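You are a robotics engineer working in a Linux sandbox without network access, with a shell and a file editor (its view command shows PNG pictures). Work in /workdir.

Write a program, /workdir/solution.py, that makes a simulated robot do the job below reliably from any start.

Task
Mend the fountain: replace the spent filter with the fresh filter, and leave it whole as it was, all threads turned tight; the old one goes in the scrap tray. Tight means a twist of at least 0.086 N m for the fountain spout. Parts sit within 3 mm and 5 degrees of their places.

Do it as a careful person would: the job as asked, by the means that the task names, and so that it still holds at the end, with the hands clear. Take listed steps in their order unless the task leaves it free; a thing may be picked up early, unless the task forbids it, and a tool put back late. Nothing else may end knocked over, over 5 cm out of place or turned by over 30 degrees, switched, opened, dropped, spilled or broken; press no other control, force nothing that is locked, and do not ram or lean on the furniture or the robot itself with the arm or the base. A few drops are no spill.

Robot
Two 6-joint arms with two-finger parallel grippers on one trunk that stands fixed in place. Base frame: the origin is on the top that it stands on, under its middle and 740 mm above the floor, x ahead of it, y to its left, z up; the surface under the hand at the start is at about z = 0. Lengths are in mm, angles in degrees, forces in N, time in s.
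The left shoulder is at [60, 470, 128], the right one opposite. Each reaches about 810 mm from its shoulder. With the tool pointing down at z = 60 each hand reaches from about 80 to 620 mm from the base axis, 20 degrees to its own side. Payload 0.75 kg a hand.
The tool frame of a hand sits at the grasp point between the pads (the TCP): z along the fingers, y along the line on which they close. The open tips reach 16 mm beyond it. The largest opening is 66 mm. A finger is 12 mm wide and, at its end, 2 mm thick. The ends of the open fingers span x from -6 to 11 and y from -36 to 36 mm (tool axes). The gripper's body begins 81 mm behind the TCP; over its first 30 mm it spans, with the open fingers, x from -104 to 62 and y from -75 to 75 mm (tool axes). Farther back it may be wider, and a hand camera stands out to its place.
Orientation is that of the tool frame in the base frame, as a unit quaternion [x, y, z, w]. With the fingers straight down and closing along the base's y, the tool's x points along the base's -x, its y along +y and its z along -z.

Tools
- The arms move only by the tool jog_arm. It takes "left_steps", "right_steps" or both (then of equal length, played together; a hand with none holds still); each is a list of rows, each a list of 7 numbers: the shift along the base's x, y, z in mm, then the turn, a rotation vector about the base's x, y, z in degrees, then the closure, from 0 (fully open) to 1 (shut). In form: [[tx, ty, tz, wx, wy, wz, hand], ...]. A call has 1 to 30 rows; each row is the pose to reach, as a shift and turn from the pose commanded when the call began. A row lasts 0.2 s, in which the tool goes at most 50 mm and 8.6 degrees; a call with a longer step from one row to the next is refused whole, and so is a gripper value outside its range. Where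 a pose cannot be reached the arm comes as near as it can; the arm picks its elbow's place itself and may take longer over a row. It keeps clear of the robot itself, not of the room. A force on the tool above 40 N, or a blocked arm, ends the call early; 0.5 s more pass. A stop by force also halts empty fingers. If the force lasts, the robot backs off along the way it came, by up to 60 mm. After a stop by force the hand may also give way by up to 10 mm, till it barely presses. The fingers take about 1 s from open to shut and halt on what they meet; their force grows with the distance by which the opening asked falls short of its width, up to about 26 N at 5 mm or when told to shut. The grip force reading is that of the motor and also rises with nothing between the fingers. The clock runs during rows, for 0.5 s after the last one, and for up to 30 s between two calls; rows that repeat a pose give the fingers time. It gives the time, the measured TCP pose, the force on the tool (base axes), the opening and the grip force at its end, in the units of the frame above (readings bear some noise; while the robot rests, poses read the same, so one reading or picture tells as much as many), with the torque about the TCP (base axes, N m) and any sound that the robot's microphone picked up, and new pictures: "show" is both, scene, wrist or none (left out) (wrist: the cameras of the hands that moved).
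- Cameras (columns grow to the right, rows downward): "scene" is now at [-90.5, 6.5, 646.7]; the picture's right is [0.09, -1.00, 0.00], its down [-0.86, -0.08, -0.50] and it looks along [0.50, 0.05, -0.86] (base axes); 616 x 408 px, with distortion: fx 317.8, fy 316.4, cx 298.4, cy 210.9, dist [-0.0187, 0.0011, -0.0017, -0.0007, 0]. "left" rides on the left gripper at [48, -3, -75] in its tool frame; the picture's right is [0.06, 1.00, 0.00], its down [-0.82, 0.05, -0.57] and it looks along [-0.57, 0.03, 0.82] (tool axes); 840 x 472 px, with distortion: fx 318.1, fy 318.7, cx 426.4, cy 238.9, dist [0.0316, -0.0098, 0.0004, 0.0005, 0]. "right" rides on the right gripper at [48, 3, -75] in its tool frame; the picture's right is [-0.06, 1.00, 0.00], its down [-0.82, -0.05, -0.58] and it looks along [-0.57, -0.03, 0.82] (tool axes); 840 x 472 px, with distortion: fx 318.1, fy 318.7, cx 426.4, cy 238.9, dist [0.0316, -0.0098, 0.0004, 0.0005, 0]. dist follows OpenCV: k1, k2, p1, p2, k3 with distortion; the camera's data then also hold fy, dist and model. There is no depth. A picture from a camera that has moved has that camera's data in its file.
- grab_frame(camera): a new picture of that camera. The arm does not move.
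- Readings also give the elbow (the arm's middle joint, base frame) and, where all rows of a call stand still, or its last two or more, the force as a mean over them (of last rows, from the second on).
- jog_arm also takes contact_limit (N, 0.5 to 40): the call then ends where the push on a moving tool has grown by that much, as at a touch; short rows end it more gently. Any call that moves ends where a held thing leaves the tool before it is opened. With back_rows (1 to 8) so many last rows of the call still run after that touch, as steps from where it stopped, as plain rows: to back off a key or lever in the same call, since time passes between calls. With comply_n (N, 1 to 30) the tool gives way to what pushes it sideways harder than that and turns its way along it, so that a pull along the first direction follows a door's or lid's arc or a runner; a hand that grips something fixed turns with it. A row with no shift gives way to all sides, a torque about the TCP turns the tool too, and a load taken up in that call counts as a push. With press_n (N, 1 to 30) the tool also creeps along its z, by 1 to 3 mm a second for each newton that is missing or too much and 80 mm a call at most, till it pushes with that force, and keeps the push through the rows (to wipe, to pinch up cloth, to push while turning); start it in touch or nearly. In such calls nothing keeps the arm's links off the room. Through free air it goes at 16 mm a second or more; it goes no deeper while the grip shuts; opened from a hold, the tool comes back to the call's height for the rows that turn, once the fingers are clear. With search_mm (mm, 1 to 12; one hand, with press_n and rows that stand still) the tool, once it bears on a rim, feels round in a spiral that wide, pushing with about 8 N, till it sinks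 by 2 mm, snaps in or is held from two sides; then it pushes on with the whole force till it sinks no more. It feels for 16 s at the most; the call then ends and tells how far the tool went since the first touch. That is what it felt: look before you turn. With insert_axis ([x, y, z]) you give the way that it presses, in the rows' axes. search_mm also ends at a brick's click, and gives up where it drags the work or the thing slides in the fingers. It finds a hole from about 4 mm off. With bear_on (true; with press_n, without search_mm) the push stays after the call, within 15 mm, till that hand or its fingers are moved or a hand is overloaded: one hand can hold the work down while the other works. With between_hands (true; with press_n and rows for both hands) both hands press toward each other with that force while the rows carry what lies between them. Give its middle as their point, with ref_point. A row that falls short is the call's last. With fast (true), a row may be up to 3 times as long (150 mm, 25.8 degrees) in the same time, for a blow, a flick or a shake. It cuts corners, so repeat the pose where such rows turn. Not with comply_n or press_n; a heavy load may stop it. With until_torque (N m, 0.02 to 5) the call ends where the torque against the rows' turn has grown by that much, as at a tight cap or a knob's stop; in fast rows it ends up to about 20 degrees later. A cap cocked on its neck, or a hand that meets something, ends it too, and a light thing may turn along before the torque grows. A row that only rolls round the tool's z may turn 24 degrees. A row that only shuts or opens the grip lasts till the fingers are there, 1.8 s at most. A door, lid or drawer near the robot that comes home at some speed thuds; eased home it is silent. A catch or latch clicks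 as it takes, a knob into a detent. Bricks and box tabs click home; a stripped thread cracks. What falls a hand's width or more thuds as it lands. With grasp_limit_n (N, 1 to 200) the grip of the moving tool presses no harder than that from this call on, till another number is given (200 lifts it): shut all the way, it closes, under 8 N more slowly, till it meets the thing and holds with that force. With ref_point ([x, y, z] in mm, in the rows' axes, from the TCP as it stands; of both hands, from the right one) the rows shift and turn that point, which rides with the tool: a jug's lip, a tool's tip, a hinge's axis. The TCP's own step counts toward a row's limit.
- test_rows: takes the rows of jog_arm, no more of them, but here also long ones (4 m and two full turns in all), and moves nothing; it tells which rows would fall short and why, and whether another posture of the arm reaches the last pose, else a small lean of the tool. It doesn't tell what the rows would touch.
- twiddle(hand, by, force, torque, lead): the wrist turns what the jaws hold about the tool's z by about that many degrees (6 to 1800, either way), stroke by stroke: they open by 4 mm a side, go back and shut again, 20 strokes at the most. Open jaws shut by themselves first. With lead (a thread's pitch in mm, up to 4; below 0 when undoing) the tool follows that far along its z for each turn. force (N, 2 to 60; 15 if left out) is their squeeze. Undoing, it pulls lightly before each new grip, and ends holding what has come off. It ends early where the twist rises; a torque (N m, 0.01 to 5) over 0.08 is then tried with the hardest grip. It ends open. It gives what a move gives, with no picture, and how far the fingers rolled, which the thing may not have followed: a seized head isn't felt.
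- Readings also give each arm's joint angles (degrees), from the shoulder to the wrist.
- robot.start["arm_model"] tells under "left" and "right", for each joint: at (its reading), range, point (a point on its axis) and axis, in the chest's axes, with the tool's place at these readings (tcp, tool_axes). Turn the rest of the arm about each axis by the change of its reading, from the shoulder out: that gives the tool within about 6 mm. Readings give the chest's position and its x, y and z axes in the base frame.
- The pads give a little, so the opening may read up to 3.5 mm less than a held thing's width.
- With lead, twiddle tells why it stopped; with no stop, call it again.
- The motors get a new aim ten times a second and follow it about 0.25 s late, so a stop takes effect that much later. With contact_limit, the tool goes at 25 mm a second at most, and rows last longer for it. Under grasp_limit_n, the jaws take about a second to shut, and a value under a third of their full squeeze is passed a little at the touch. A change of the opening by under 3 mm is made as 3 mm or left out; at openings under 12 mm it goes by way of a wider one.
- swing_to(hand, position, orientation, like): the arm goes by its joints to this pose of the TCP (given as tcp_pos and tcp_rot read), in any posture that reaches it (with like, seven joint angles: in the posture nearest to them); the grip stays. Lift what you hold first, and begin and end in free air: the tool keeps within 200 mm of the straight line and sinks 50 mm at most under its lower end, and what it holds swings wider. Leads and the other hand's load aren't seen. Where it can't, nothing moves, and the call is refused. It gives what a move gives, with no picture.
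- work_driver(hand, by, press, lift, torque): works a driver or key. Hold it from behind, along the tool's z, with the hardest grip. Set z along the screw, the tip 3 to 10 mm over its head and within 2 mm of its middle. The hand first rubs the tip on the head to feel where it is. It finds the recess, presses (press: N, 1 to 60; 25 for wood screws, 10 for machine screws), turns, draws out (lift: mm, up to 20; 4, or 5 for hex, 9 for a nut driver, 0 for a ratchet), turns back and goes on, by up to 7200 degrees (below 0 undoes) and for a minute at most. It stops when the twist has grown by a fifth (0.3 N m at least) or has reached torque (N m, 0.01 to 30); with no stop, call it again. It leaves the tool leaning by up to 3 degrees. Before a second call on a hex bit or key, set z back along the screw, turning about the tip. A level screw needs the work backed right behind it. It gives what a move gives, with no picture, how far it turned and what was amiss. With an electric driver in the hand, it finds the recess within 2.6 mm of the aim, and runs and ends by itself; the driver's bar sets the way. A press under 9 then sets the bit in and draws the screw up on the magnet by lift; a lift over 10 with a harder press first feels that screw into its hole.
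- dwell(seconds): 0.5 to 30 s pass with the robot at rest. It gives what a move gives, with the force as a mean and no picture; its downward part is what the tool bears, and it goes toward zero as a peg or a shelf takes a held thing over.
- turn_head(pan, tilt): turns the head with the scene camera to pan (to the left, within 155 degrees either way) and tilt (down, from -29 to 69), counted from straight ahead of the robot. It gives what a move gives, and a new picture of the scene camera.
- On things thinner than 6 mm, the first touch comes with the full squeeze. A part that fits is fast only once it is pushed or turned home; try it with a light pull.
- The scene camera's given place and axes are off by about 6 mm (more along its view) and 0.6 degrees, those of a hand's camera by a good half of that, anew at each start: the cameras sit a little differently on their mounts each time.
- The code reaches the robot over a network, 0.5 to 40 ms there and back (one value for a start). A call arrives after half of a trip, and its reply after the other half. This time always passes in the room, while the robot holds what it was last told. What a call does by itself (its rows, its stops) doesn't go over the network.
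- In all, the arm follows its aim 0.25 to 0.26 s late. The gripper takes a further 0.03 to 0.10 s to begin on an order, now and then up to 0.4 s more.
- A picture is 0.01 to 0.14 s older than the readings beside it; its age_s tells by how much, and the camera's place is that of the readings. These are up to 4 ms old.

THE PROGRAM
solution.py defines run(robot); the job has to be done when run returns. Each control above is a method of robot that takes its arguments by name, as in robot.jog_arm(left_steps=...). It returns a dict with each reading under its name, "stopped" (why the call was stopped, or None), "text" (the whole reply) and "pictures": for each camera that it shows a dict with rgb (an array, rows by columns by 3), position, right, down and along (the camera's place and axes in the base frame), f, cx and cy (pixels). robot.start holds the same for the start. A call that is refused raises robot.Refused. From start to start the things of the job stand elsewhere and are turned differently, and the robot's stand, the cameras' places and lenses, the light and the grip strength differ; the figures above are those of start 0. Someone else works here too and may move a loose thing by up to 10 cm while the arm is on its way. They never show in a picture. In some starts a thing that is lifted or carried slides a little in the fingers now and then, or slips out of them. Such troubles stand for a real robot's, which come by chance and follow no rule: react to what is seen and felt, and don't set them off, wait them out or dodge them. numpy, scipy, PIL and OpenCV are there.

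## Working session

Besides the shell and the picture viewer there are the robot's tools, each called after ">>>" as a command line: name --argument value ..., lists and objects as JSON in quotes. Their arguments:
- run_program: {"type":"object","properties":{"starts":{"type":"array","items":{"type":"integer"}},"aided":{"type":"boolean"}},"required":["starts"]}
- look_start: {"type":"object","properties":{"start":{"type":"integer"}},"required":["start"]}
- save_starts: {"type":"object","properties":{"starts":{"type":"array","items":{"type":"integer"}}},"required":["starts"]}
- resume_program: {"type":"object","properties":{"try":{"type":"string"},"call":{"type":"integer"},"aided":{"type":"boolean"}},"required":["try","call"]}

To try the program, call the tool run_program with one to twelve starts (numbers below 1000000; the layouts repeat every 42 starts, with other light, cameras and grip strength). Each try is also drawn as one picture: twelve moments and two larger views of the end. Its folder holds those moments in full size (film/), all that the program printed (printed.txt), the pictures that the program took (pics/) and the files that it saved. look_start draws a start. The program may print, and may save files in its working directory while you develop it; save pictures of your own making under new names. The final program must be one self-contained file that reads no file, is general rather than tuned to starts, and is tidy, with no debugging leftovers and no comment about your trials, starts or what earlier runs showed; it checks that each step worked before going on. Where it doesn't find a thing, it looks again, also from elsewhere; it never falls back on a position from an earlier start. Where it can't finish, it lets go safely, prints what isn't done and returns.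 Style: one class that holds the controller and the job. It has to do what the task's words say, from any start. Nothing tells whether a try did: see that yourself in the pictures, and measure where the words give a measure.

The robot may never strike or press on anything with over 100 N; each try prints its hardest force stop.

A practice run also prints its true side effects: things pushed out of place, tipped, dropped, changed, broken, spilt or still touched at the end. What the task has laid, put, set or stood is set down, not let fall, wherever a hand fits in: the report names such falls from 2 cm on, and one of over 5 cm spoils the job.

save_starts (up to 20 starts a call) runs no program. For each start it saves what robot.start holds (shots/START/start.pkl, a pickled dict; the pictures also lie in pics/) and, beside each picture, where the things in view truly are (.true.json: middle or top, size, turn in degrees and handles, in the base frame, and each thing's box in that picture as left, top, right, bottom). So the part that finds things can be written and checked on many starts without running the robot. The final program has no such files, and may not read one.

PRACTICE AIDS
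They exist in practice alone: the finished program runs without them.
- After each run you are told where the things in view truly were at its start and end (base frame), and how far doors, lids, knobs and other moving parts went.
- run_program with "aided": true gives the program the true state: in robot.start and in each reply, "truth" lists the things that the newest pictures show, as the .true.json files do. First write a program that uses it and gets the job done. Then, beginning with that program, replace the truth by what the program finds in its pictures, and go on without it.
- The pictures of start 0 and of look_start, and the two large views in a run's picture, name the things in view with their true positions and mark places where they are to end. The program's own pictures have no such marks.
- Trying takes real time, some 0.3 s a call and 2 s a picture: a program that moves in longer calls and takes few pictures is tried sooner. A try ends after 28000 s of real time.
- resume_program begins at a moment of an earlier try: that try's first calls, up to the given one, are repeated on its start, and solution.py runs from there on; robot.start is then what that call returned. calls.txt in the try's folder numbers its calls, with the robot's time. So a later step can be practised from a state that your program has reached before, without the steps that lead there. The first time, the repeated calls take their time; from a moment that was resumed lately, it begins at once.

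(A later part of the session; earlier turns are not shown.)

```bash
cd /workdir && sed -n 1,520p job.py
```

```text
"""Replace the filter of the fountain.

Lengths are in mm, angles in degrees. The joints read a few degrees wrong, so each
arm first calibrates itself on the ring of holes in the drinking dish; from then on
all poses are true poses in the base frame.
"""
from types import SimpleNamespace

import cv2
import numpy as np
from scipy.ndimage import map_coordinates
from scipy.optimize import least_squares
from scipy.spatial.transform import Rotation

SIDE = {"left": 1, "right": -1}
SHOULDER = {hand: np.array([60.0, 470.0 * side, 128.0]) for hand, side in SIDE.items()}
UPPER_ARM = np.array([59.55, 0.0, 300.03])
FOREARM = 300.0
HAND = 199.74
WRIST_REACH = 599.0
JOINT_FRICTION = np.array([0.30, 0.46, 0.42, 0.14, 0.12, 0.28])
JOINT_STIFFNESS = np.radians([43, 265, 227, 10, 37, 10])
FULL_OPENING = 66.0
UP = np.array([0.0, 0.0, 1.0])
UPRIGHT = np.diag([-1.0, 1.0, -1.0])

# Corners of the open hand as it points down: ahead of the TCP, to its left and above it.
HAND_CORNERS = np.array([(ahead, left * side, above) for side in (1, -1) for ahead, left, above in (
    (-3, 38, -16), (-15, 50, 15), (9, 50, 15), (-23, 68, 50), (17, 68, 50), (-30, 75, 81), (30, 75, 81),
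    (65, 22, 81), (104, 22, 81), (-62, 12, 65))], float)
# The robot's own head pole and arm bases as upright cylinders: x, y, radius, top.
ROBOT_BODY = [(0, 0, 55, 90), (0, 0, 28, 700)] + [
    (60, 470 * side, radius, top) for side in (1, -1) for radius, top in ((112, 30), (70, 450))]

HOLE_COUNT, HOLE_RING, HOLE_HEIGHT = 24, 85.0, 91.0
TRAY_SIZE, TRAY_FLOOR, TRAY_RIM = (150.0, 120.0), 4.0, 35.0
THREAD_START, STROKE = 118.0, 240.0
TRAVEL_HEIGHT = 175.0
PAD_OFFSET = 3.0
GRIP_FORCE = 15.0
CELL = 4.0
TABLE = np.stack(np.meshgrid(np.arange(-60, 760, CELL), np.arange(-680, 680, CELL), 0.0, indexing="ij"), -1)[:, :, 0]
TABLE_MIDDLE = np.array([280.0, 0.0, 0.0])

# Shares of red, green and blue in the mean brightness.
COLOURS = {"wood": (1.24, 0.98, 0.78), "grey": (0.98, 1.0, 1.02), "teal": (0.56, 1.22, 1.24), "red": (1.7, 0.67, 0.63)}

# The round parts. Heights count from a part's foot. "rims" are its circular edges as (radius, height,
# half), where half is the side that shows: 1 toward the camera, -1 away from it, 0 both. "face" is a
# circle on which it has its colour, "seat" the height of its foot in the whole fountain, "grip" that
# of the TCP over its foot, and "width" the opening of the fingers that hold it.
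SPOUT = SimpleNamespace(name="spout", radius=23, height=32, seat=112, grip=29, width=43.5, colour="teal",
                        face=(14, 29), rims=((22.4, 26.8, -1), (23.1, 23.8, 1), (4, 31.5, 0)))
DISH = SimpleNamespace(name="dish", radius=103, height=31, seat=81, grip=34, width=36.5)
CAGE = SimpleNamespace(name="cage", radius=27.5, height=36, seat=40, grip=37, width=53.5, colour="teal",
                       face=(18, 36), rims=((27, 35.4, 0), (8, 35.8, 1)))
SPENT, FRESH = (SimpleNamespace(name=name, radius=23, height=30, seat=40, grip=32, width=44, colour="grey",
                                face=(16, 30), rims=((23, 30, 0), (8, 30, 1)))
                for name in ("spent filter", "fresh filter"))
BASIN = SimpleNamespace(name="basin", radius=100, height=88, colour="grey", face=(5, 110),
                        rims=((98.5, 87.8, -1), (94.3, 87.8, -1), (99.9, 86, 1), (95, 87.5, 1)))
POST = SimpleNamespace(name="post", radius=6, height=123, colour="grey", face=(2, 122), rims=((5.4, 122.5, -1),))
WHOLE = SimpleNamespace(name="fountain", radius=103, height=144, colour="teal", face=(12, 141),
                        rims=((103, 98.5, -1), (101, 98.5, 1), (23, 138, -1)))
PARTS = (SPOUT, DISH, CAGE, SPENT, FRESH)

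HEAD_VIEWS = ((0, 58), (-20, 62), (20, 62), (0, 48), (0, 69))
# Back from the fountain, height and roll of the tool.
CALIBRATION_VIEWS = ((30, 205, 0), (30, 200, 60), (30, 200, -60), (0, 190, 0), (0, 190, 100), (0, 190, -100),
                     (110, 200, -30), (110, 230, 30))
# Where the tool goes to look for a thing: ahead of its last place and to the left.
SEARCH_ROUND = np.array([(0, 0, 0), (-70, 0, 0), (-70, 80, 0), (-70, -80, 0), (60, 60, 0), (60, -60, 0)], float)
DEBUG = print


# ---------------------------------------------------------------- geometry

def turn(vector):
    """Rotation matrix of a rotation vector."""
    return Rotation.from_rotvec(np.array(vector, float), degrees=True).as_matrix()


def turn_vector(matrix):
    return Rotation.from_matrix(matrix).as_rotvec(degrees=True)


def about_z(angle):
    c, s = np.cos(np.radians(angle)), np.sin(np.radians(angle))
    return np.array([[c, -s, 0], [s, c, 0], [0, 0, 1]])


def about_y(angle):
    c, s = np.cos(np.radians(angle)), np.sin(np.radians(angle))
    return np.array([[c, 0, s], [0, 1, 0], [-s, 0, c]])


def pointing_down(yaw):
    """Tool orientation with the fingers down and the hand camera looking along yaw."""
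    return about_z(yaw) @ UPRIGHT


def wrapped(angle, period=360.0):
    return (angle + period / 2) % period - period / 2


def bearing(vector):
    return np.degrees(np.arctan2(vector[1], vector[0]))


def at_height(point, z):
    return np.array([point[0], point[1], z], float)


def tool_pose(hand, joints):
    upper = about_z(joints[0]) @ about_y(joints[1])
    fore = upper @ about_y(joints[2])
    axes = fore @ about_z(joints[3]) @ about_y(joints[4]) @ about_z(joints[5])
    return SHOULDER[hand] + upper @ UPPER_ARM + fore[:, 2] * FOREARM + axes[:, 2] * HAND, axes


def joint_angles(hand, position, axes):
    wrist = position - axes[:, 2] * HAND - SHOULDER[hand]
    length = np.linalg.norm(UPPER_ARM)
    crank = np.arctan2(UPPER_ARM[0], UPPER_ARM[2])
    bend = np.arccos(np.clip((wrist @ wrist - length ** 2 - FOREARM ** 2) / (2 * length * FOREARM), -1, 1))
    lean = (np.arctan2(np.hypot(wrist[0], wrist[1]), wrist[2])
            - np.arctan2(FOREARM * np.sin(bend), length + FOREARM * np.cos(bend)))
    waist, shoulder, elbow = bearing(wrist), np.degrees(lean - crank), np.degrees(bend + crank)
    rest = (about_z(waist) @ about_y(shoulder + elbow)).T @ axes
    return np.array([waist, shoulder, elbow, bearing(rest[:, 2]),
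                     np.degrees(np.arccos(np.clip(rest[2, 2], -1, 1))),
                     bearing([-rest[2, 0], rest[2, 1]])])


def gravity_sag(joints):
    """How far the command of each joint has to lead to hold the arm's own weight."""
    upper = (about_y(joints[1]) @ UPPER_ARM)[0] / 1000
    fore = np.sin(np.radians(joints[1] + joints[2])) * FOREARM / 1000
    tool = np.sin(np.radians(joints[1] + joints[2] + joints[4])) * HAND / 1000
    return -np.array([0, 2.6 * upper + 2.05 * fore + 2 * tool, 1.95 * fore + 2 * tool, 0, 2.3 * tool, 0])


# ---------------------------------------------------------------- cameras

def make_view(picture):
    axes = np.array([picture["right"], picture["down"], picture["along"]], float).T
    return SimpleNamespace(
        rgb=picture["rgb"].astype(np.float32),
        position=np.array(picture["position"], float),
        axes=Rotation.from_matrix(axes).as_matrix(),
        lens=np.array([[picture["f"], 0, picture["cx"]],
                       [0, picture.get("fy", picture["f"]), picture["cy"]], [0, 0, 1.0]]),
        dist=np.array(picture.get("dist", np.zeros(5)), float))


def moved_view(view, position, axes):
    return SimpleNamespace(**{**vars(view), "position": position, "axes": axes})


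def project(view, points):
    local = (np.asarray(points, float) - view.position) @ view.axes
    depth = np.maximum(local[..., 2], 1.0)
    x, y = np.clip(local[..., 0] / depth, -1.9, 1.9), np.clip(local[..., 1] / depth, -1.3, 1.3)
    r2 = x * x + y * y
    k1, k2, p1, p2, _ = view.dist
    gain = 1 + k1 * r2 + k2 * r2 * r2
    return np.stack([(x * gain + 2 * p1 * x * y + p2 * (r2 + 2 * x * x)) * view.lens[0, 0] + view.lens[0, 2],
                     (y * gain + p1 * (r2 + 2 * y * y) + 2 * p2 * x * y) * view.lens[1, 1] + view.lens[1, 2]], -1)


def sight_lines(view, pixels):
    flat = cv2.undistortPoints(np.asarray(pixels, float).reshape(-1, 1, 2), view.lens, view.dist).reshape(-1, 2)
    return np.c_[flat, np.ones(len(flat))] @ view.axes.T


def on_plane(view, pixels, z):
    lines = sight_lines(view, pixels)
    return view.position + lines * ((z - view.position[2]) / np.minimum(lines[:, 2], -1e-3))[:, None]


def sample(channel, pixels):
    """Values of a one-channel picture, NaN outside it."""
    return map_coordinates(channel, [pixels[..., 1], pixels[..., 0]], order=1, cval=np.nan)


def outline(view, points, tangents):
    """Pixels of points on an edge, and the edge's normals there."""
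    pixels = project(view, points)
    along = project(view, points + 0.01 * tangents) - pixels
    along /= np.maximum(np.linalg.norm(along, axis=-1, keepdims=True), 1e-9)
    return pixels, np.stack([-along[..., 1], along[..., 0]], -1)


def find_edges(picture, pixels, normals, window):
    """Where a grey picture rises, or a colour picture changes, most along each normal, and by how much."""
    steps = np.arange(-np.ceil(window) - 1, np.ceil(window) + 1.01, 0.5)
    probes = pixels[:, None] + normals[:, None] * steps[:, None]
    profile = np.stack([sample(channel, probes) for channel in np.moveaxis(np.atleast_3d(picture), 2, 0)], -1)
    rise = np.nan_to_num(profile[:, 4:] - profile[:, :-4])
    rise = rise[..., 0] if picture.ndim == 2 else np.sqrt(np.mean(rise ** 2, axis=-1))
    steps = steps[2:-2]
    peak = rise.max(1)
    near = abs(steps - steps[rise.argmax(1)][:, None]) < 2.5
    weight = np.clip(rise - 0.4 * peak[:, None], 0, None) * near
    shift = (weight * steps).sum(1) / np.maximum(weight.sum(1), 1e-9)
    return pixels + normals * shift[:, None], peak


# ---------------------------------------------------------------- vision

def fingertip_edges(opening):
    """Points and tangents of the silhouette of both fingertips, in tool axes."""
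    points, tangents = [], []
    near, far, outer = (np.array([x, opening / 2 + y, 16.0]) for x, y in ((8.58, -0.06), (-1.49, -0.12), (8.58, 1.18)))
    edges = ((outer + [2.06, 4.24, -10], outer), (near, far), (far, far + [-2.61, 0.7, -8]))
    for side in (1, -1):
        mirror = np.array([1, side, 1])
        for start, end in edges:
            for share in np.linspace(0.15, 0.85, 9):
                points.append((start + (end - start) * share) * mirror)
                tangents.append((end - start) * mirror * side)
    return np.array(points), np.array(tangents)


def camera_by_fingertips(view, opening):
    """Place of a hand camera in tool axes, from a view whose pose is given in tool axes."""
    grey = view.rgb.mean(2)
    points, tangents = fingertip_edges(opening)
    normals = outline(view, points, tangents)[1]
    smooth = cv2.GaussianBlur(grey, (0, 0), 1.5)
    shifts = np.mgrid[-3:3.1:0.5, -3:3.1:0.5, -8:8.1:1.0].reshape(3, -1).T
    pixels = project(view, points[None] - shifts[:, None])
    rise = np.nan_to_num(sample(smooth, pixels + 2 * normals) - sample(smooth, pixels - 2 * normals))
    shift = shifts[np.minimum(rise, 80).mean(1).argmax()]
    for window in (4, 2):
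        edges, peak = find_edges(grey, project(view, points - shift), normals, window)
        good = peak > 20
        if good.mean() < 0.6:
            return None
        fit = least_squares(lambda s: ((project(view, points - s) - edges) * normals).sum(1)[good],
                            shift, loss="cauchy", f_scale=0.5)
        shift = fit.x
    return view.position + shift if np.median(abs(fit.fun)) < 0.5 else None


def dark_spots(view):
    grey = cv2.GaussianBlur(view.rgb.mean(2), (0, 0), 0.7)
    ground = cv2.morphologyEx(grey, cv2.MORPH_CLOSE, cv2.getStructuringElement(cv2.MORPH_ELLIPSE, (25, 25)))
    mask = (grey < 0.75 * ground) & (ground > 60)
    _, _, stats, centres = cv2.connectedComponentsWithStats(mask.astype(np.uint8))
    x, y, w, h, area = stats.T
    good = ((area > 6) & (area < 450) & (area > 0.5 * w * h) & (np.maximum(w, h) < 2.6 * np.minimum(w, h))
            & (x > 0) & (y > 0) & (x + w < grey.shape[1]) & (y + h < grey.shape[0]))
    return centres[good]


def find_hole_ring(view, guess, spread, tilt=np.eye(3)):
    """Centre and axes of the dish's ring of holes near the guess, or None."""
    spots = dark_spots(view)
    if len(spots) < 6:
        return None
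    origin = tilt.T @ (view.position - guess)
    lines = sight_lines(view, spots) @ tilt
    lines = lines[lines[:, 2] < -0.1]
    flat = origin[:2] - lines[:, :2] * (origin[2] / lines[:, 2])[:, None]
    grid = np.mgrid[-spread:spread + 1:2.0, -spread:spread + 1:2.0].reshape(2, -1).T
    distance = np.linalg.norm(flat[None] - grid[:, None], axis=2)
    radii = np.arange(71.0, 101, 2)
    votes = np.array([np.exp(-((distance - radius) / 2.5) ** 2).sum(1) for radius in radii])
    best = None
    for k in np.argsort(-votes.max(1))[:3]:
        cell = votes[k].argmax()
        members = lines[abs(distance[cell] - radii[k]) < 5]
        if len(members) < 6:
            continue

        def in_dish(pose):
            axes = turn([pose[3], pose[4], 0])
            eye, rays = axes.T @ (origin - pose[:3]), members @ axes
            hits = eye[:2] - rays[:, :2] * (eye[2] / rays[:, 2])[:, None]
            return np.hypot(*hits.T), np.exp(1j * HOLE_COUNT * np.arctan2(hits[:, 1], hits[:, 0]))

        def misfit(pose, weight):
            radius, phase = in_dish(pose)
            common = phase.sum() / abs(phase.sum())
            common = (phase * np.exp(-(np.angle(phase / common) / 0.4) ** 2)).sum()
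            return np.r_[radius - HOLE_RING, weight * HOLE_RING / HOLE_COUNT * np.angle(phase / common),
                         0.02 * pose[3:]]

        pose = np.r_[origin + (np.r_[grid[cell], 0] - origin) * HOLE_RING / radii[k], 0, 0]
        for weight, scale in ((0, 1.0), (0.3, 0.7), (1, 0.3)):
            pose = least_squares(misfit, pose, args=(weight,), loss="cauchy", f_scale=scale, max_nfev=40).x
        good = np.hypot(*misfit(pose, 1)[:-2].reshape(2, -1)) < 0.8
        if good.sum() >= 6 and (best is None or good.sum() > best.count):
            phase = np.degrees(np.angle(in_dish(pose)[1][good].sum())) / HOLE_COUNT
            best = SimpleNamespace(centre=guess + tilt @ pose[:3], count=int(good.sum()),
                                   axes=tilt @ turn([pose[3], pose[4], 0]) @ about_z(phase))
    return best


def shares(rgb):
    return rgb / np.maximum(rgb.mean(-1, keepdims=True), 1.0)


def has_colour(rgb, name):
    distances = np.stack([np.linalg.norm(shares(rgb) - colour, axis=-1) for colour in COLOURS.values()])
    return (distances.argmin(0) == list(COLOURS).index(name)) & (rgb.mean(-1) > 20)


def nearest_pixels(picture, pixels):
    """The picture's values at the pixels, zero outside it."""
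    column, row = np.moveaxis(np.rint(pixels).astype(int), -1, 0)
    inside = (column >= 0) & (column < picture.shape[1]) & (row >= 0) & (row < picture.shape[0])
    values = picture[row * inside, column * inside]
    values[~inside] = 0
    return values


def white_balance(view, points, name):
    """Gains that give most of these points the named colour."""
    colours = nearest_pixels(view.rgb, project(view, points)).reshape(-1, 3)
    colours = colours[colours.mean(1) > 0.6 * np.percentile(colours.mean(1), 75)]
    return (COLOURS[name] / np.median(shares(colours), axis=0)).astype(np.float32)


def circle(radius, height, count):
    angles = np.arange(count) * 2 * np.pi / count
    return np.c_[radius * np.cos(angles), radius * np.sin(angles), np.full(count, height)]


def rim_points(part, eye, spacing):
    """Points and tangents of the part's edges that show from the eye, all in the part's axes."""
    points = []
    for radius, height, half in part.rims:
        ring = circle(radius, height, int(np.clip(2 * np.pi * np.sqrt(23 * radius) / spacing, 8, 160)))
        points.append(ring[half * (ring[:, :2] @ eye[:2] - radius ** 2) >= 0])
    points = np.concatenate(points)
    return points, np.cross(UP, points)


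def rough_poses(view, part, foot, axes, spread, lean, grain, among):
    """The few poses on a grid round the guess whose edges and colour match the picture best."""
    scale = view.lens[0, 0] / np.linalg.norm(foot + axes[:, 2] * part.height - view.position)
    sigma = max(0.6 * grain * scale, 0.8)
    smooth = cv2.GaussianBlur(view.rgb, (0, 0), sigma)
    slopes = np.stack(np.gradient(smooth, axis=(1, 0)), -1) * sigma
    tensor = np.einsum("...ci,...cj->...ij", slopes, slopes)
    coloured = has_colour(smooth, part.colour)
    shifts = np.stack(np.meshgrid(*[np.arange(-(half // step), half // step + 1) * step for half, step in
                                    zip(spread, (grain, grain, 2 * grain))]), -1).reshape(-1, 3) @ axes.T
    middle = axes[:, 2] * part.height / 2
    poses = []
    for pitch in np.arange(-(lean // 6), lean // 6 + 1) * 6:
        leaning = axes @ about_y(pitch)
        feet = foot + middle - leaning[:, 2] * part.height / 2 + shifts
        share = nearest_pixels(coloured, project(view, feet[:, None] + circle(*part.face, 8) @ leaning.T)).mean(1)
        feet, share = feet[share > 0.45], share[share > 0.45]
        if among:
            round_it = project(view, feet[:, None] + circle(part.radius + 25, 0, 12))
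            on_wood = nearest_pixels(has_colour(smooth, "wood"), round_it).mean(1) > 0.4
            feet, share = feet[on_wood], share[on_wood]
            free = clearance(feet, among) > 12
            feet, share = feet[free], share[free]
        points, tangents = rim_points(part, leaning.T @ (view.position - foot), 5.0)
        pixels, normals = outline(view, feet[:, None] + points @ leaning.T, tangents @ leaning.T)
        local = nearest_pixels(tensor, pixels)
        across = np.einsum("...i,...ij,...j->...", normals, local, normals).clip(0)
        along = np.sqrt((np.trace(local, axis1=-2, axis2=-1) - across).clip(0))
        score = ((np.sqrt(across) - along).clip(0) / (np.sqrt(across) + along + 8)).mean(1) * np.sqrt(share)
        for _ in range(min(3, len(score))):
            best = score.argmax()
            poses.append((score[best], feet[best], leaning))
            score = score * (np.linalg.norm(feet - feet[best], axis=1) > 2.5 * grain)
    poses.sort(key=lambda pose: -pose[0])
    return [pose[1:] for pose in poses[:4] if pose[0] > 0.75 * poses[0][0]]


def find_part(view, part, foot, spread, axes=np.eye(3), lean=1.0, least=0.55, among=None):
    """Foot and axes of a round part within the spread (along the axes) of a guess, or None.

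    With obstacles to be among, the part has to stand on bare wood and clear of them.
    """
    scale = view.lens[0, 0] / np.linalg.norm(foot + axes[:, 2] * part.height - view.position)
    grain = np.clip(part.radius / 8, 1 / scale, max(2.0, 1 / scale))
    best = None
    for start, leaning in rough_poses(view, part, foot, axes, spread, lean, grain, among):
        points, tangents = rim_points(part, leaning.T @ (view.position - start), 1.5)

        def placed(pose):
            turned = axes @ turn([pose[3], pose[4], 0])
            return pose[:3] + points @ turned.T, tangents @ turned.T

        def gaps(pose):
            return ((project(view, placed(pose)[0]) - edges) * normals).sum(1)[peak > 6]

        def misfit(pose):
            gap = gaps(pose)
            return np.r_[np.sign(gap) * softness * np.sqrt(np.log1p((gap / softness) ** 2)),
                         (pose[:3] - foot) @ axes[:, 2] / spread[2], pose[3:] / lean]

        pose = np.r_[start, turn_vector(axes.T @ leaning)[:2]]
        for window in (max(1.2 * grain * scale, 2), max(0.5 * grain * scale, 2), 2):
            pixels, normals = outline(view, *placed(pose))
            edges, peak = find_edges(view.rgb, pixels, normals, window)
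            softness = max(window / 5, 0.5)
            pose = least_squares(misfit, pose, max_nfev=20).x
        in_view = np.isfinite(sample(view.rgb[..., 0], pixels)).sum()
        match = np.sum(abs(gaps(pose)) < 0.8) / max(in_view, len(points) / 2)
        if match >= least and np.abs(misfit(pose)[-3:]).max() < 4:
            least = match
            best = SimpleNamespace(foot=pose[:3], axes=axes @ turn([pose[3], pose[4], 0]), match=match)
    return best


def find_dish(view, foot, spread, axes=np.eye(3)):
    """Foot and axes of the dish near a guess, or None."""
    rise = HOLE_HEIGHT - DISH.seat
    ring = find_hole_ring(view, foot + axes[:, 2] * rise, spread, axes)
    return ring and SimpleNamespace(foot=ring.centre - ring.axes[:, 2] * rise, axes=ring.axes)


def table_map(view, z):
    """The picture laid on the plane at height z, over the cells of TABLE."""
    return nearest_pixels(cv2.GaussianBlur(view.rgb, (0, 0), 0.8), project(view, TABLE + UP * z))


def find_tray(view):
    """Middle of the red tray's floor and the yaw of its long side, or None."""
    cells = table_map(view, TRAY_RIM - 5)
    votes = has_colour(cells, "red").astype(np.float32) - has_colour(cells, "wood")
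    offsets = np.moveaxis(np.mgrid[-25:26, -25:26] * CELL, 0, -1)
    best, least = None, 0.3
    for yaw in range(0, 180, 5):
        shape = (abs(offsets @ about_z(yaw)[:2, :2]) < np.array(TRAY_SIZE) / 2).all(-1).astype(np.float32)
        score = cv2.filter2D(votes, -1, shape / shape.sum(), borderType=cv2.BORDER_CONSTANT)
        if score.max() > least:
            least = score.max()
            best = SimpleNamespace(foot=at_height(TABLE[score > least - 0.005].mean(0), TRAY_FLOOR), yaw=yaw)
    return best


def leaflet_obstacles(view, fountain):
    """The leaflet, which leans back from its front edge, as upright cylinders."""
    cells = table_map(view, 0)
    dish = on_plane(view, project(view, fountain + UP * HOLE_HEIGHT), 0)[0]
    paper = ~has_colour(cells, "wood") & ~has_colour(cells, "red") & (cells.mean(-1) > np.median(cells))
    paper &= (TABLE[..., 0] > fountain[0] + 60) & (np.linalg.norm(TABLE - dish, axis=-1) > 135)
    paper = cv2.morphologyEx(paper.astype(np.uint8), cv2.MORPH_CLOSE, np.ones((9, 9), np.uint8))
    paper = cv2.morphologyEx(paper, cv2.MORPH_OPEN, np.ones((17, 17), np.uint8))
    edge = [TABLE[column.argmax(), k] for k, column in enumerate(paper.T) if k % 3 == 0 and column.any()]
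    return [(x + back, y, 15, top) for x, y, _ in edge for back, top in ((15, 40), (45, 90), (80, 265))]


def clearance(points, obstacles):
    """How far the points stay from the upright cylinders that are tall enough to meet them."""
    obstacles = np.array(obstacles, float)
    gaps = np.linalg.norm(points[..., None, :2] - obstacles[:, :2], axis=-1) - obstacles[:, 2]
    return np.maximum(gaps, 2 * (points[..., None, 2] - obstacles[:, 3])).min(-1)


class FountainMender:
    """The controller of both arms and the steps of the job."""

    def __init__(self, robot):
        self.robot = robot
        self.reading = robot.start
        self.arms = {hand: SimpleNamespace(
            name=hand, offsets=np.zeros(6), bias=np.zeros(6), mount_shift=np.zeros(3), mount_turn=np.eye(3),
            balance=np.ones(3, np.float32), opening=FULL_OPENING, held=None) for hand in SIDE}
        self.take_reading(robot.start)
        for arm in self.arms.values():
            arm.command = arm.joints + gravity_sag(arm.joints)
            camera = make_view(robot.start["pictures"][arm.name])
            arm.mount = (arm.axes.T @ (camera.position - arm.position), arm.axes.T @ camera.axes)
        self.fountain = self.tray = self.main = self.free = None
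        self.scene_shift, self.post_offset = np.zeros(3), np.zeros(3)
        self.leaflet, self.places, self.spots = [], {}, {}

    # ------------------------------------------------------------ moving

    def take_reading(self, reply):
        self.reading = reply
        for hand, arm in self.arms.items():
            axes = Rotation.from_quat(reply[hand + "_tcp_rot"]).as_matrix()
            arm.joints = joint_angles(hand, np.array(reply[hand + "_tcp_pos"], float), axes)
            arm.position, arm.axes = tool_pose(hand, arm.joints + arm.offsets)
            arm.width = reply[hand + "_grip_width"]
            arm.twist = np.array(reply[hand + "_ft_torque"]) @ axes[:, 2]

    def joints_for(self, arm, position, axes):
        return joint_angles(arm.name, np.asarray(position, float), axes) - arm.offsets

    def distance(self, arm, position):
        return np.linalg.norm((position - SHOULDER[arm.name])[..., :2], axis=-1)

    def reach(self, arm, height):
        """How far from its shoulder the arm can hold the tool upright at this height."""
        return np.sqrt(WRIST_REACH ** 2 - (height + HAND - SHOULDER[arm.name][2]) ** 2)

    def within_reach(self, arm, position):
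        excess = max(self.distance(arm, position) - self.reach(arm, position[2]), 0)
        return position - about_z(self.outward(arm, position))[:, 0] * excess

    def outward(self, arm, position):
        """The yaw at which the wrist's roll is in the middle of its range."""
        return bearing(position[:2] - SHOULDER[arm.name][:2])

    def play(self, arm, commands, **options):
        """Send joint commands as rows; False if the robot ended the call early."""
        path, last = [], arm.command
        for command in commands:
            (p0, a0), (p1, a1) = tool_pose(arm.name, last), tool_pose(arm.name, command)
            only_rolls = np.allclose(last[:5], command[:5])
            angle = abs(command[5] - last[5]) / 22 if only_rolls else np.linalg.norm(turn_vector(a1 @ a0.T)) / 8.2
            count = int(max(1, np.ceil(np.linalg.norm(p1 - p0) / 48), np.ceil(angle)))
            path += [last + (command - last) * (i + 1) / count for i in range(count)]
            last = command
        while path:
            count = 1
            while count < min(30, len(path)) and abs(path[count][5] - arm.command[5]) < 170:
```

```bash
cd /workdir && sed -n 520,1067p job.py
```

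```text
            while count < min(30, len(path)) and abs(path[count][5] - arm.command[5]) < 170:
                count += 1
            position, axes = tool_pose(arm.name, arm.command)
            poses = [tool_pose(arm.name, command) for command in path[:count]]
            rows = [np.r_[p - position, turn_vector(a @ axes.T), 1 - arm.opening / FULL_OPENING].tolist()
                    for p, a in poses]
            reply = self.robot.jog_arm(**{arm.name + "_steps": rows}, **options)
            arm.command, path = path[count - 1], path[count:]
            self.take_reading(reply)
            if reply["stopped"]:
                arm.command = arm.joints + gravity_sag(arm.joints) + arm.bias
                return False
        return True

    def move(self, arm, position, axes=None, step=25.0, learn=0.3):
        """Go straight to a pose, leading each joint by its friction and sag, then let the friction hold it."""
        axes = arm.axes if axes is None else axes
        shift = np.asarray(position, float) - arm.position
        first, last = arm.joints[5], self.joints_for(arm, position, axes)[5]
        swing = np.cross(arm.axes[:, 2], axes[:, 2])
        swing *= np.degrees(np.arctan2(np.linalg.norm(swing), arm.axes[:, 2] @ axes[:, 2])) / max(
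            np.linalg.norm(swing), 1e-9)
        spin = last - first - wrapped(self.outward(arm, position) - self.outward(arm, arm.position))
        count = int(max(1, np.ceil(np.linalg.norm(shift) / step), np.ceil(np.hypot(np.linalg.norm(swing), spin) / 7.5)))
        commands, before = [], arm.joints
        for share in np.arange(1, count + 1) / count:
            joints = self.joints_for(arm, arm.position + shift * share, turn(swing * share) @ arm.axes)
            joints[5] = first + (last - first) * share
            direction = np.clip((joints - before) * count / 0.1, -1, 1)
            commands.append(joints + gravity_sag(joints) + JOINT_FRICTION * direction + arm.bias)
            before = joints
        done = self.play(arm, commands + [commands[-1]] * 2 + [before + gravity_sag(before) + arm.bias])
        if done:
            arm.bias = np.clip(arm.bias + learn * np.clip(before - arm.joints, -0.5, 0.5), -0.9, 0.9)
        return done

    def settle(self, arm, position, axes, tolerance=0.7, tries=10):
        """Go to a pose and correct until the readings agree with it."""
        for _ in range(tries):
            if not self.move(arm, position, axes):
                return False
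            miss = (arm.position - position) * [1, 1, 0.3]
            if np.linalg.norm(miss) < tolerance and np.linalg.norm(arm.axes[:, 2] - axes[:, 2]) < 0.008:
                break
        return True

    def resync(self, arm):
        """In free air, make the robot's commanded pose the one that is tracked here."""
        arm.command = arm.joints + gravity_sag(arm.joints) + arm.bias
        position, axes = tool_pose(arm.name, arm.command)
        self.take_reading(self.robot.swing_to(hand=arm.name, position=position.tolist(),
                                              orientation=Rotation.from_matrix(axes).as_quat().tolist()))

    def roll(self, arm, angle, speed=20.0):
        """Turn the wrist's last joint alone; positive is clockwise seen from above."""
        count = int(np.ceil(abs(angle) / speed))
        return self.play(arm, [arm.command + [0, 0, 0, 0, 0, angle * (i + 1) / count] for i in range(count)])

    def press(self, arm, force):
        """Bear down on what the hand holds with about this force (N) beyond the joints' friction."""
        wrist = self.distance(arm, arm.position)
        levers = np.array([0, wrist, wrist - (about_y(arm.joints[1]) @ UPPER_ARM)[0], 0, 0, 0]) / 1000
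        lead = (levers > 0) * JOINT_FRICTION + force * levers / JOINT_STIFFNESS
        return self.play(arm, [arm.joints + gravity_sag(arm.joints) + lead])

    def set_opening(self, arm, opening, **options):
        arm.opening = opening
        return self.play(arm, [arm.command], **options)

    def go(self, arm, position, axes=None, exactly=None, **options):
        """Move, or settle to within the given distance; a stop on the way is a trouble."""
        axes = arm.axes if axes is None else axes
        done = self.settle(arm, position, axes, exactly) if exactly else self.move(arm, position, axes, **options)
        self.check_grip(arm)
        if not done:
            raise RuntimeError(f"the {arm.name} arm was stopped: {self.reading['stopped']}")

    def rise(self, arm):
        """Go straight up until the hand and its load clear everything."""
        for _ in range(3):
            if arm.position[2] < TRAVEL_HEIGHT - 4:
                if arm.position[2] < 70:
                    self.go(arm, self.within_reach(arm, at_height(arm.position, 90)), step=12, learn=0)
                self.go(arm, self.within_reach(arm, at_height(arm.position, TRAVEL_HEIGHT + 2)), step=12)

    def travel(self, arm, place, yaw, height=TRAVEL_HEIGHT):
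        for other in self.arms.values():
            if other is not arm:
                self.rest(other)
        self.rise(arm)
        self.go(arm, self.within_reach(arm, at_height(place, height)), pointing_down(yaw))

    def rest(self, arm):
        """Wait out of the way of the other arm and of the scene camera."""
        position = at_height(SHOULDER[arm.name], 260) + [260, 0, 0]
        if np.linalg.norm(arm.position - position) > 40:
            self.rise(arm)
            self.go(arm, position, pointing_down(0), step=40)

    # ------------------------------------------------------------ room

    def obstacles(self, ignored=None):
        x, y = self.fountain[:2]
        cylinders = ROBOT_BODY + self.leaflet + [(x, y, DISH.radius, 99), (x, y, SPOUT.radius, 144)]
        for end in (-20, 20):
            cylinders.append((*(self.tray.foot + about_z(self.tray.yaw)[:, 0] * end)[:2], 75, TRAY_RIM))
        for part in PARTS:
            if part is not ignored and not self.on_post(part):
                cylinders.append((*self.places[part.name][:2], part.radius, part.height))
        return cylinders

    def on_post(self, part):
        place = self.places.get(part.name)
        return place is None or np.linalg.norm((place - self.fountain)[:2]) < 12

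    def roomy_yaw(self, arm, part, foot):
        """The yaw that leaves the hand most room round a part on the table, and that room."""
        turns = np.arange(-120, 121, 15)
        yaws = self.outward(arm, foot) + turns
        corners = np.array([HAND_CORNERS @ about_z(yaw).T for yaw in yaws]) + foot + UP * part.grip
        room = clearance(corners, self.obstacles(part)).min(1)
        best = np.argmax(np.minimum(room, 25) - abs(turns) / 20)
        return yaws[best], room[best]

    def free_spot(self, part, arms, key=None):
        """A place on bare wood within reach of these arms, kept for this part from now on."""
        key = key or part.name
        taken = self.obstacles(part) + [(*spot[:2], radius, 36) for name, (spot, radius) in self.spots.items()
                                        if name != key]
        cells, free = TABLE[::2, ::2].reshape(-1, 3), self.free[::2, ::2].ravel()
        good = np.ones(len(cells), bool) if len(arms) > 1 else free > 0.6 * part.radius + 20
        for arm in arms:
            good &= (self.distance(arm, cells) > 210) & (self.distance(arm, cells) < (565 if len(arms) > 1 else 520))
        cells, free = cells[good], free[good]
        room = clearance(cells, taken) - part.radius
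        if len(arms) == 1:
            room = np.minimum(room, free - part.radius + 28)
        score = np.minimum(room, 30 if part is DISH else 60) - 0.05 * np.linalg.norm(cells - self.fountain, axis=1)
        for k in np.argsort(-score)[:400]:
            way = self.fountain + np.linspace(0.2, 1, 9)[:, None] * (cells[k] - self.fountain) + UP * 130
            if (room[k] > 8 and clearance(way, ROBOT_BODY + self.leaflet).min() > part.radius + 10
                    and all(self.roomy_yaw(arm, part, cells[k])[1] > 15 for arm in arms)):
                self.spots[key] = (cells[k], part.radius)
                return cells[k]
        raise RuntimeError(f"there is no room for the {part.name}")

    # ------------------------------------------------------------ seeing

    def mount_of(self, arm):
        return arm.mount[0] + arm.mount_shift, arm.mount_turn @ arm.mount[1]

    def look(self, arm):
        """A picture of the hand's camera with the camera's true pose."""
        view = make_view(self.robot.grab_frame(camera=arm.name)["pictures"][arm.name])
        view.rgb *= arm.balance
        place, axes = self.mount_of(arm)
        return moved_view(view, arm.position + arm.axes @ place, arm.axes @ axes)

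    def look_from_head(self, pan=0, tilt=58):
        for arm in self.arms.values():
            self.rest(arm)
        view = make_view(self.robot.turn_head(pan=pan, tilt=tilt)["pictures"]["scene"])
        view.rgb *= white_balance(view, TABLE[30:110:2, 70:270:2], "wood")
        return moved_view(view, view.position + self.scene_shift, view.axes)

    def see(self, view, part, foot, spread, **options):
        """A part that stands upright near this foot, or None."""
        if part is DISH:
            return find_dish(view, foot, spread)
        return find_part(view, part, foot, (spread, spread, 2), **options)

    def survey(self):
        for arm in self.arms.values():
            self.resync(arm)
        for pan, tilt in HEAD_VIEWS:
            view = self.look_from_head(pan, tilt)
            fountain = find_part(view, WHOLE, TABLE_MIDDLE, (230, 350, 2), least=0.5)
            self.tray = find_tray(view)
            if fountain and self.tray:
                break
        else:
            raise RuntimeError("the fountain and the tray are not both in sight")
        self.fountain = at_height(fountain.foot, 0)
        self.main = min(self.arms.values(), key=lambda arm: self.distance(arm, self.fountain))
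        self.leaflet = leaflet_obstacles(view, self.fountain)
        wood = cv2.medianBlur(has_colour(table_map(view, 0), "wood").astype(np.uint8), 5)
        self.free = cv2.distanceTransform(np.pad(wood, 1), cv2.DIST_L2, 5)[1:-1, 1:-1] * CELL
        for pan, tilt in HEAD_VIEWS:
            fresh = find_part(self.look_from_head(pan, tilt), FRESH, TABLE_MIDDLE, (300, 520, 1), among=self.obstacles())
            if fresh:
                self.places[FRESH.name] = at_height(fresh.foot, 0)
                return
        raise RuntimeError("the fresh filter is not in sight")

    def fit_calibration(self, arm, sightings, fingertips):
        """Joint offsets and camera mount that put the dish level and in one place in all sightings."""
        trust = 8.0 if arm is self.main else 0.5

        def misfit(x):
            rows = [x[:6] / [2, 0.6, 0.6, 3, 3, 3], x[6:9] / 5, x[9:12] / 0.3, (x[12:14] - self.fountain[:2]) / trust]
            if fingertips is not None:
                rows.append((arm.mount[0] + x[6:9] - fingertips) / 0.3)
            phases = []
            for joints, centre, axes in sightings:
                position, tool = tool_pose(arm.name, joints + x[:6])
                camera = tool @ turn(x[9:12]) @ arm.mount[1]
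                dish = camera @ axes
                eye_level = position + tool @ (arm.mount[0] + x[6:9]) + camera @ centre + 45 * (dish[:, 2] - UP)
                rows += [(eye_level - [x[12], x[13], HOLE_HEIGHT]) / 0.3, np.degrees(dish[:2, 2]) / 0.15]
                phases.append(bearing(dish[:, 0]))
            phases = wrapped(np.array(phases) - phases[0], 360 / HOLE_COUNT)
            return np.concatenate(rows + [(phases - phases.mean()) / 0.15])

        start = np.r_[arm.offsets, arm.mount_shift, turn_vector(arm.mount_turn), self.fountain[:2]]
        fit = least_squares(misfit, least_squares(misfit, start).x, loss="soft_l1")
        arm.offsets, arm.mount_shift, arm.mount_turn = fit.x[:6], fit.x[6:9], turn(fit.x[9:12])
        self.take_reading(self.reading)
        return at_height(fit.x[12:14], 0), np.sqrt(np.mean(fit.fun ** 2))

    def calibrate(self, arm):
        """Look at the dish from several poses; gives the fountain's place."""
        yaw = self.outward(arm, self.fountain)
        sightings, fingertips, centre = [], None, self.fountain
        self.set_opening(arm, 46.0)
        for back, height, roll in CALIBRATION_VIEWS:
            position = self.within_reach(arm, at_height(centre, height) - about_z(yaw)[:, 0] * back)
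            roll = np.clip(roll, *np.array([-1, 1]) * max(100 - 0.6 * np.linalg.norm((position - centre)[:2]), 30))
            self.travel(arm, position, yaw - roll, height)
            view = self.look(arm)
            ring = find_hole_ring(view, at_height(centre, HOLE_HEIGHT), 60)
            if ring is None or ring.count < 8:
                continue
            if not sightings:
                arm.balance = white_balance(view, ring.centre + circle(70, 0, 90), "grey")
            sightings.append((arm.joints, view.axes.T @ (ring.centre - view.position), view.axes.T @ ring.axes))
            if back == 0 and fingertips is None:
                fingertips = camera_by_fingertips(moved_view(view, *self.mount_of(arm)), arm.width)
            centre, error = self.fit_calibration(arm, sightings, fingertips)
        self.set_opening(arm, FULL_OPENING)
        DEBUG(arm.name, len(sightings), centre, error, arm.offsets, arm.mount_shift, fingertips)
        if len(sightings) < 4:
            raise RuntimeError(f"the {arm.name} hand's camera does not see the dish")
        return centre

    def calibrate_arms(self):
        centre = self.calibrate(self.main)
        self.scene_shift, self.fountain = centre - self.fountain, centre
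        self.places[FRESH.name] = self.places[FRESH.name] + self.scene_shift
        self.tray.foot = self.tray.foot + self.scene_shift
        for arm in self.arms.values():
            if arm is not self.main:
                self.calibrate(arm)

    def sight_fountain(self, view, spread=15):
        """Renew the place of the post from the dish while that is on, else from the basin's rim."""
        if self.on_post(DISH):
            dish = find_dish(view, self.fountain + UP * DISH.seat, spread)
            foot = dish and dish.foot + self.post_offset
        else:
            basin = find_part(view, BASIN, self.fountain, (spread, spread, 1.5), least=0.45)
            foot = basin and basin.foot
        if foot is not None:
            self.fountain = at_height(foot, 0)
        return foot is not None

    def visit_fountain(self, arm):
        """Come above the post and make sure where it is."""
        for aside in SEARCH_ROUND:
            yaw = self.outward(arm, self.fountain)
            self.travel(arm, self.fountain + about_z(yaw) @ aside, yaw)
            view = self.look(arm)
            if self.sight_fountain(view) or self.sight_fountain(view, 110):
                return view
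        raise RuntimeError("the fountain is not in sight")

    def find_on_table(self, arm, part):
        """Come above a loose part and renew its place; it is looked for all round if it was moved."""
        for k, aside in enumerate(SEARCH_ROUND):
            if k == 1 and part is not DISH:
                seen = find_part(self.look_from_head(), part, self.places[part.name], (200, 200, 1),
                                 among=self.obstacles(part))
                if seen:
                    self.places[part.name] = at_height(seen.foot, 0)
                    aside = SEARCH_ROUND[0]
            place = self.places[part.name]
            yaw = self.roomy_yaw(arm, part, place)[0]
            self.travel(arm, place + about_z(yaw) @ aside, yaw)
            view = self.look(arm)
            seen = self.see(view, part, place, 35) or self.see(view, part, place, 130)
            if seen:
                self.places[part.name] = seen.foot
                return
        raise RuntimeError(f"the {part.name} is not in sight")

    def see_held(self, arm, view=None):
        """Renew how the held part sits in the fingers."""
        part, view = arm.held.part, view or self.look(arm)
        foot, axes = arm.position + arm.axes @ arm.held.foot, arm.axes @ arm.held.axes
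        if part is DISH:
            seen = find_dish(view, foot, 10, axes)
        else:
            seen = (find_part(view, part, foot, (4, 2, 4), axes, lean=6)
                    or find_part(view, part, foot, (12, 4, 12), axes, lean=24))
        if seen is None:
            raise RuntimeError(f"the {part.name} does not sit well in the fingers")
        up = arm.axes.T @ seen.axes[:, 2]
        arm.held.foot = arm.axes.T @ (seen.foot - arm.position)
        arm.held.axes = turn(np.degrees(np.cross(-UP, up))) @ UPRIGHT
        return view

    # ------------------------------------------------------------ handling

    def grip(self, arm, part):
        self.set_opening(arm, 0, grasp_limit_n=GRIP_FORCE)
        arm.held = SimpleNamespace(part=part, foot=np.array([PAD_OFFSET, 0, part.grip]), axes=UPRIGHT)
        self.check_grip(arm)

    def check_grip(self, arm):
        if arm.held and abs(arm.width - arm.held.part.width) > 6:
            part, arm.held = arm.held.part, None
            self.places[part.name] = at_height(arm.position, 0)
            raise RuntimeError(f"the {part.name} is not in the fingers")

    def release(self, arm, opening=FULL_OPENING):
        """Stop pressing, then open."""
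        arm.held = None
        self.play(arm, [arm.joints + gravity_sag(arm.joints)])
        self.set_opening(arm, opening)

    def pose_for(self, arm, foot, yaw):
        """The pose of the tool that stands the held part upright on this foot."""
        axes = about_z(yaw) @ arm.held.axes.T
        return foot - axes @ arm.held.foot, axes

    def held_foot(self, arm):
        return arm.position + arm.axes @ arm.held.foot

    def close_in(self, arm, part, foot, yaw, lead=PAD_OFFSET):
        """Bring the open fingers down round a part, correcting by sight; gives its foot."""
        axes = pointing_down(yaw)
        offset = about_z(yaw)[:, 0] * lead + UP * part.grip
        for above, tolerance in ((28, 1.5), (0, 1.0)):
            for _ in range(4):
                target = foot + offset + UP * above
                if arm.position[2] > target[2] + 40:
                    self.go(arm, self.within_reach(arm, target + UP * 35), axes)
                self.go(arm, target, axes, exactly=tolerance)
                seen = self.see(self.look(arm), part, foot, 20 if above else 8)
                if seen is None:
                    raise RuntimeError(f"the {part.name} is no longer where it was")
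                miss, foot = np.linalg.norm((seen.foot - foot)[:2]), seen.foot
                if miss < 3 * tolerance if above else miss < 1.5:
                    break
        return foot

    def lower(self, arm, foot, yaw, slack=4.0):
        """Let the held part down until it stands; gives the height of its foot then."""
        self.go(arm, *self.pose_for(arm, foot + UP * (slack + 3), yaw), step=8, learn=0)
        for depth in np.arange(2, 3 * slack, 2.5):
            self.go(arm, *self.pose_for(arm, foot - UP * depth, yaw), step=4, learn=0)
            if self.held_foot(arm)[2] > foot[2] - depth + 2.5:
                break
        return self.held_foot(arm)[2]

    def take_from_table(self, arm, part):
        self.find_on_table(arm, part)
        foot = self.places[part.name]
        if self.distance(arm, foot) > self.reach(arm, 65):
            raise RuntimeError(f"the {part.name} is out of the {arm.name} arm's reach")
        yaw = self.roomy_yaw(arm, part, foot)[0]
        self.travel(arm, foot, yaw)
        self.places[part.name] = self.close_in(arm, part, foot, yaw)
        self.grip(arm, part)
        self.rise(arm)

    def take_from_post(self, arm, part):
        self.visit_fountain(arm)
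        yaw = self.outward(arm, self.fountain)
        if part is SPOUT:
            self.unscrew(arm)
            yaw = bearing(-arm.axes[:, 0])
        else:
            self.close_in(arm, part, self.fountain + UP * part.seat, yaw)
            self.grip(arm, part)
            self.see_held(arm)
        for height in (self.held_foot(arm)[2] + 12, POST.height + 12):
            self.go(arm, *self.pose_for(arm, at_height(self.fountain, height), yaw), step=8, learn=0)
        self.rise(arm)
        self.places[part.name] = at_height(self.fountain, 0) + [1000, 0, 0]

    def set_down(self, arm, foot, yaw, opening=FULL_OPENING):
        part = arm.held.part
        self.travel(arm, foot, yaw)
        self.see_held(arm)
        position, axes = self.pose_for(arm, foot + UP * 45, yaw)
        self.go(arm, self.within_reach(arm, position), axes)
        self.go(arm, *self.pose_for(arm, foot + UP * 15, yaw), exactly=2.0)
        height = self.lower(arm, foot, yaw)
        DEBUG("set down", part.name, height)
        self.places[part.name] = self.held_foot(arm)
        self.release(arm, opening)
        self.rise(arm)

    def park(self, arm, arms, key=None):
        foot = self.free_spot(arm.held.part, arms, key)
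        self.set_down(arm, foot, self.roomy_yaw(arm, arm.held.part, foot)[0])

    def put_in_tray(self, arm):
        for k, aside in enumerate(SEARCH_ROUND):
            yaw = self.outward(arm, self.tray.foot)
            self.travel(arm, self.tray.foot + about_z(yaw) @ aside, yaw, 210)
            tray = find_tray(self.look(arm))
            if tray:
                miss, self.tray = np.linalg.norm(tray.foot - self.tray.foot), tray
                DEBUG("tray", tray.foot, tray.yaw, miss)
                if miss < 20:
                    break
        else:
            raise RuntimeError("the tray is not in sight")
        outward = self.outward(arm, tray.foot)
        self.set_down(arm, tray.foot, outward + wrapped(tray.yaw + 90 - outward, 180), 58.0)
        self.set_opening(arm, FULL_OPENING)

    def put_on_post(self, arm):
        part = arm.held.part
        if part is DISH:
            self.travel(arm, self.fountain, self.outward(arm, self.fountain))
            self.see_held(arm)
        else:
            self.see_held(arm, self.visit_fountain(arm))
        yaw = self.outward(arm, self.fountain) + (STROKE / 2 if part is SPOUT else 0)
        entry = POST.height - (8 if part is DISH else 0)
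        for _ in range(5):
            self.go(arm, *self.pose_for(arm, at_height(self.fountain, entry + 5), yaw), exactly=0.5)
            view = self.see_held(arm)
            if part is not DISH:
                self.sight_fountain(view, 6)
            miss = self.held_foot(arm) - self.fountain
            DEBUG("over post", part.name, miss, arm.held.foot, arm.held.axes[:2, 2] * 57.3)
            if np.linalg.norm(miss[:2]) < 0.7:
                break
        seat = THREAD_START if part is SPOUT else part.seat
        if part is not SPOUT:
            self.go(arm, *self.pose_for(arm, at_height(self.fountain, entry - 10), yaw), step=4, learn=0)
            self.see_held(arm)
            DEBUG("entered", self.held_foot(arm) - self.fountain)
            if self.held_foot(arm)[2] > entry - 4:
                raise RuntimeError(f"the {part.name} does not go over the post")
        height = self.lower(arm, at_height(self.fountain, seat), yaw, 2.5)
        DEBUG("seated", part.name, height)
        self.places.pop(part.name)
        if part is SPOUT:
            self.screw_on(arm)
        self.release(arm)
        self.rise(arm)
        if part is DISH:
            self.sight_post(arm)

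    def sight_post(self, arm):
        """Note how far the post stands from the middle of the dish."""
        view = self.look(arm)
        dish = find_dish(view, self.fountain + UP * DISH.seat, 15)
        post = dish and find_part(view, POST, at_height(dish.foot, dish.foot[2] - DISH.seat), (4, 4, 0.3), lean=0.3)
        DEBUG("post", dish and dish.foot, post and (post.foot, post.match))
        if post:
            self.post_offset = at_height(post.foot - dish.foot, 0)

    # ------------------------------------------------------------ the thread

    def grip_spout(self, arm, height, yaw):
        """Take the spout with the wrist's roll axis on the post."""
        for _ in range(4):
            before = self.fountain
            self.go(arm, at_height(before, height + SPOUT.grip), pointing_down(yaw), exactly=0.7)
            view = self.look(arm)
            seen = self.see(view, SPOUT, at_height(before, height), 10)
            if not self.sight_fountain(view, 10) or seen is None:
                raise RuntimeError("the spout is no longer where it was")
            if np.linalg.norm(self.fountain - before) < 1.0:
                break
        self.grip(arm, SPOUT)
        arm.held.foot = arm.axes.T @ (seen.foot - arm.position)
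        return seen.foot[2]

    def unscrew(self, arm):
        yaw = self.outward(arm, self.fountain) - STROKE / 2
        height = SPOUT.seat
        self.go(arm, at_height(self.fountain, TRAVEL_HEIGHT), pointing_down(yaw))
        self.sight_fountain(self.look(arm))
        for stroke in range(10):
            height = self.grip_spout(arm, height, yaw) + STROKE / 180
            DEBUG("stroke", stroke, height, arm.width)
            self.roll(arm, -12, 4)
            self.roll(arm, 12 - STROKE, 15)
            if height > THREAD_START + 0.1:
                return
            self.release(arm, 60.0)
            self.roll(arm, STROKE)
        raise RuntimeError("the spout does not come off")

    def screw_on(self, arm):
        raise NotImplementedError

    # ------------------------------------------------------------ the job

    def can_work(self, arm, place, on_post):
        return self.distance(arm, place) < self.reach(arm, 168 if on_post else 100)

    def plan(self, part, goal):
        """The arm that moves the part next, and whether it gets it to its goal or only to the other arm."""
        arms = sorted(self.arms.values(), key=lambda arm: arm is not self.main)
        source = self.fountain if self.on_post(part) else self.places[part.name]
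        able = [arm for arm in arms if self.can_work(arm, source, self.on_post(part))]
        if not able:
            raise RuntimeError(f"the {part.name} is out of reach")
        for arm in able:
            if goal == "table" or self.can_work(arm, self.tray.foot if goal == "tray" else self.fountain, goal == "post"):
                return arm, True
        return able[0], False

    def bring(self, part, goal):
        """Move a part to the "table", the "tray" or the "post", starting again after any trouble."""
        for _ in range(6):
            arm, direct = self.plan(part, goal)
            try:
                (self.take_from_post if self.on_post(part) else self.take_from_table)(arm, part)
                if not direct:
                    self.park(arm, list(self.arms.values()), "handover")
                    continue
                if goal == "table":
                    self.park(arm, [arm])
                else:
                    (self.put_in_tray if goal == "tray" else self.put_on_post)(arm)
                return
            except RuntimeError as trouble:
                DEBUG("TROUBLE", trouble)
                raise
        raise RuntimeError(f"the {part.name} does not get to the {goal}")

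    def reserve_room(self):
        if not (self.plan(SPENT, "tray")[1] and self.plan(FRESH, "post")[1]):
            self.free_spot(FRESH, list(self.arms.values()), "handover")
        for part in (DISH, CAGE, SPOUT):
            self.free_spot(part, [self.main])


def run(robot):
    FountainMender(robot).run()
```

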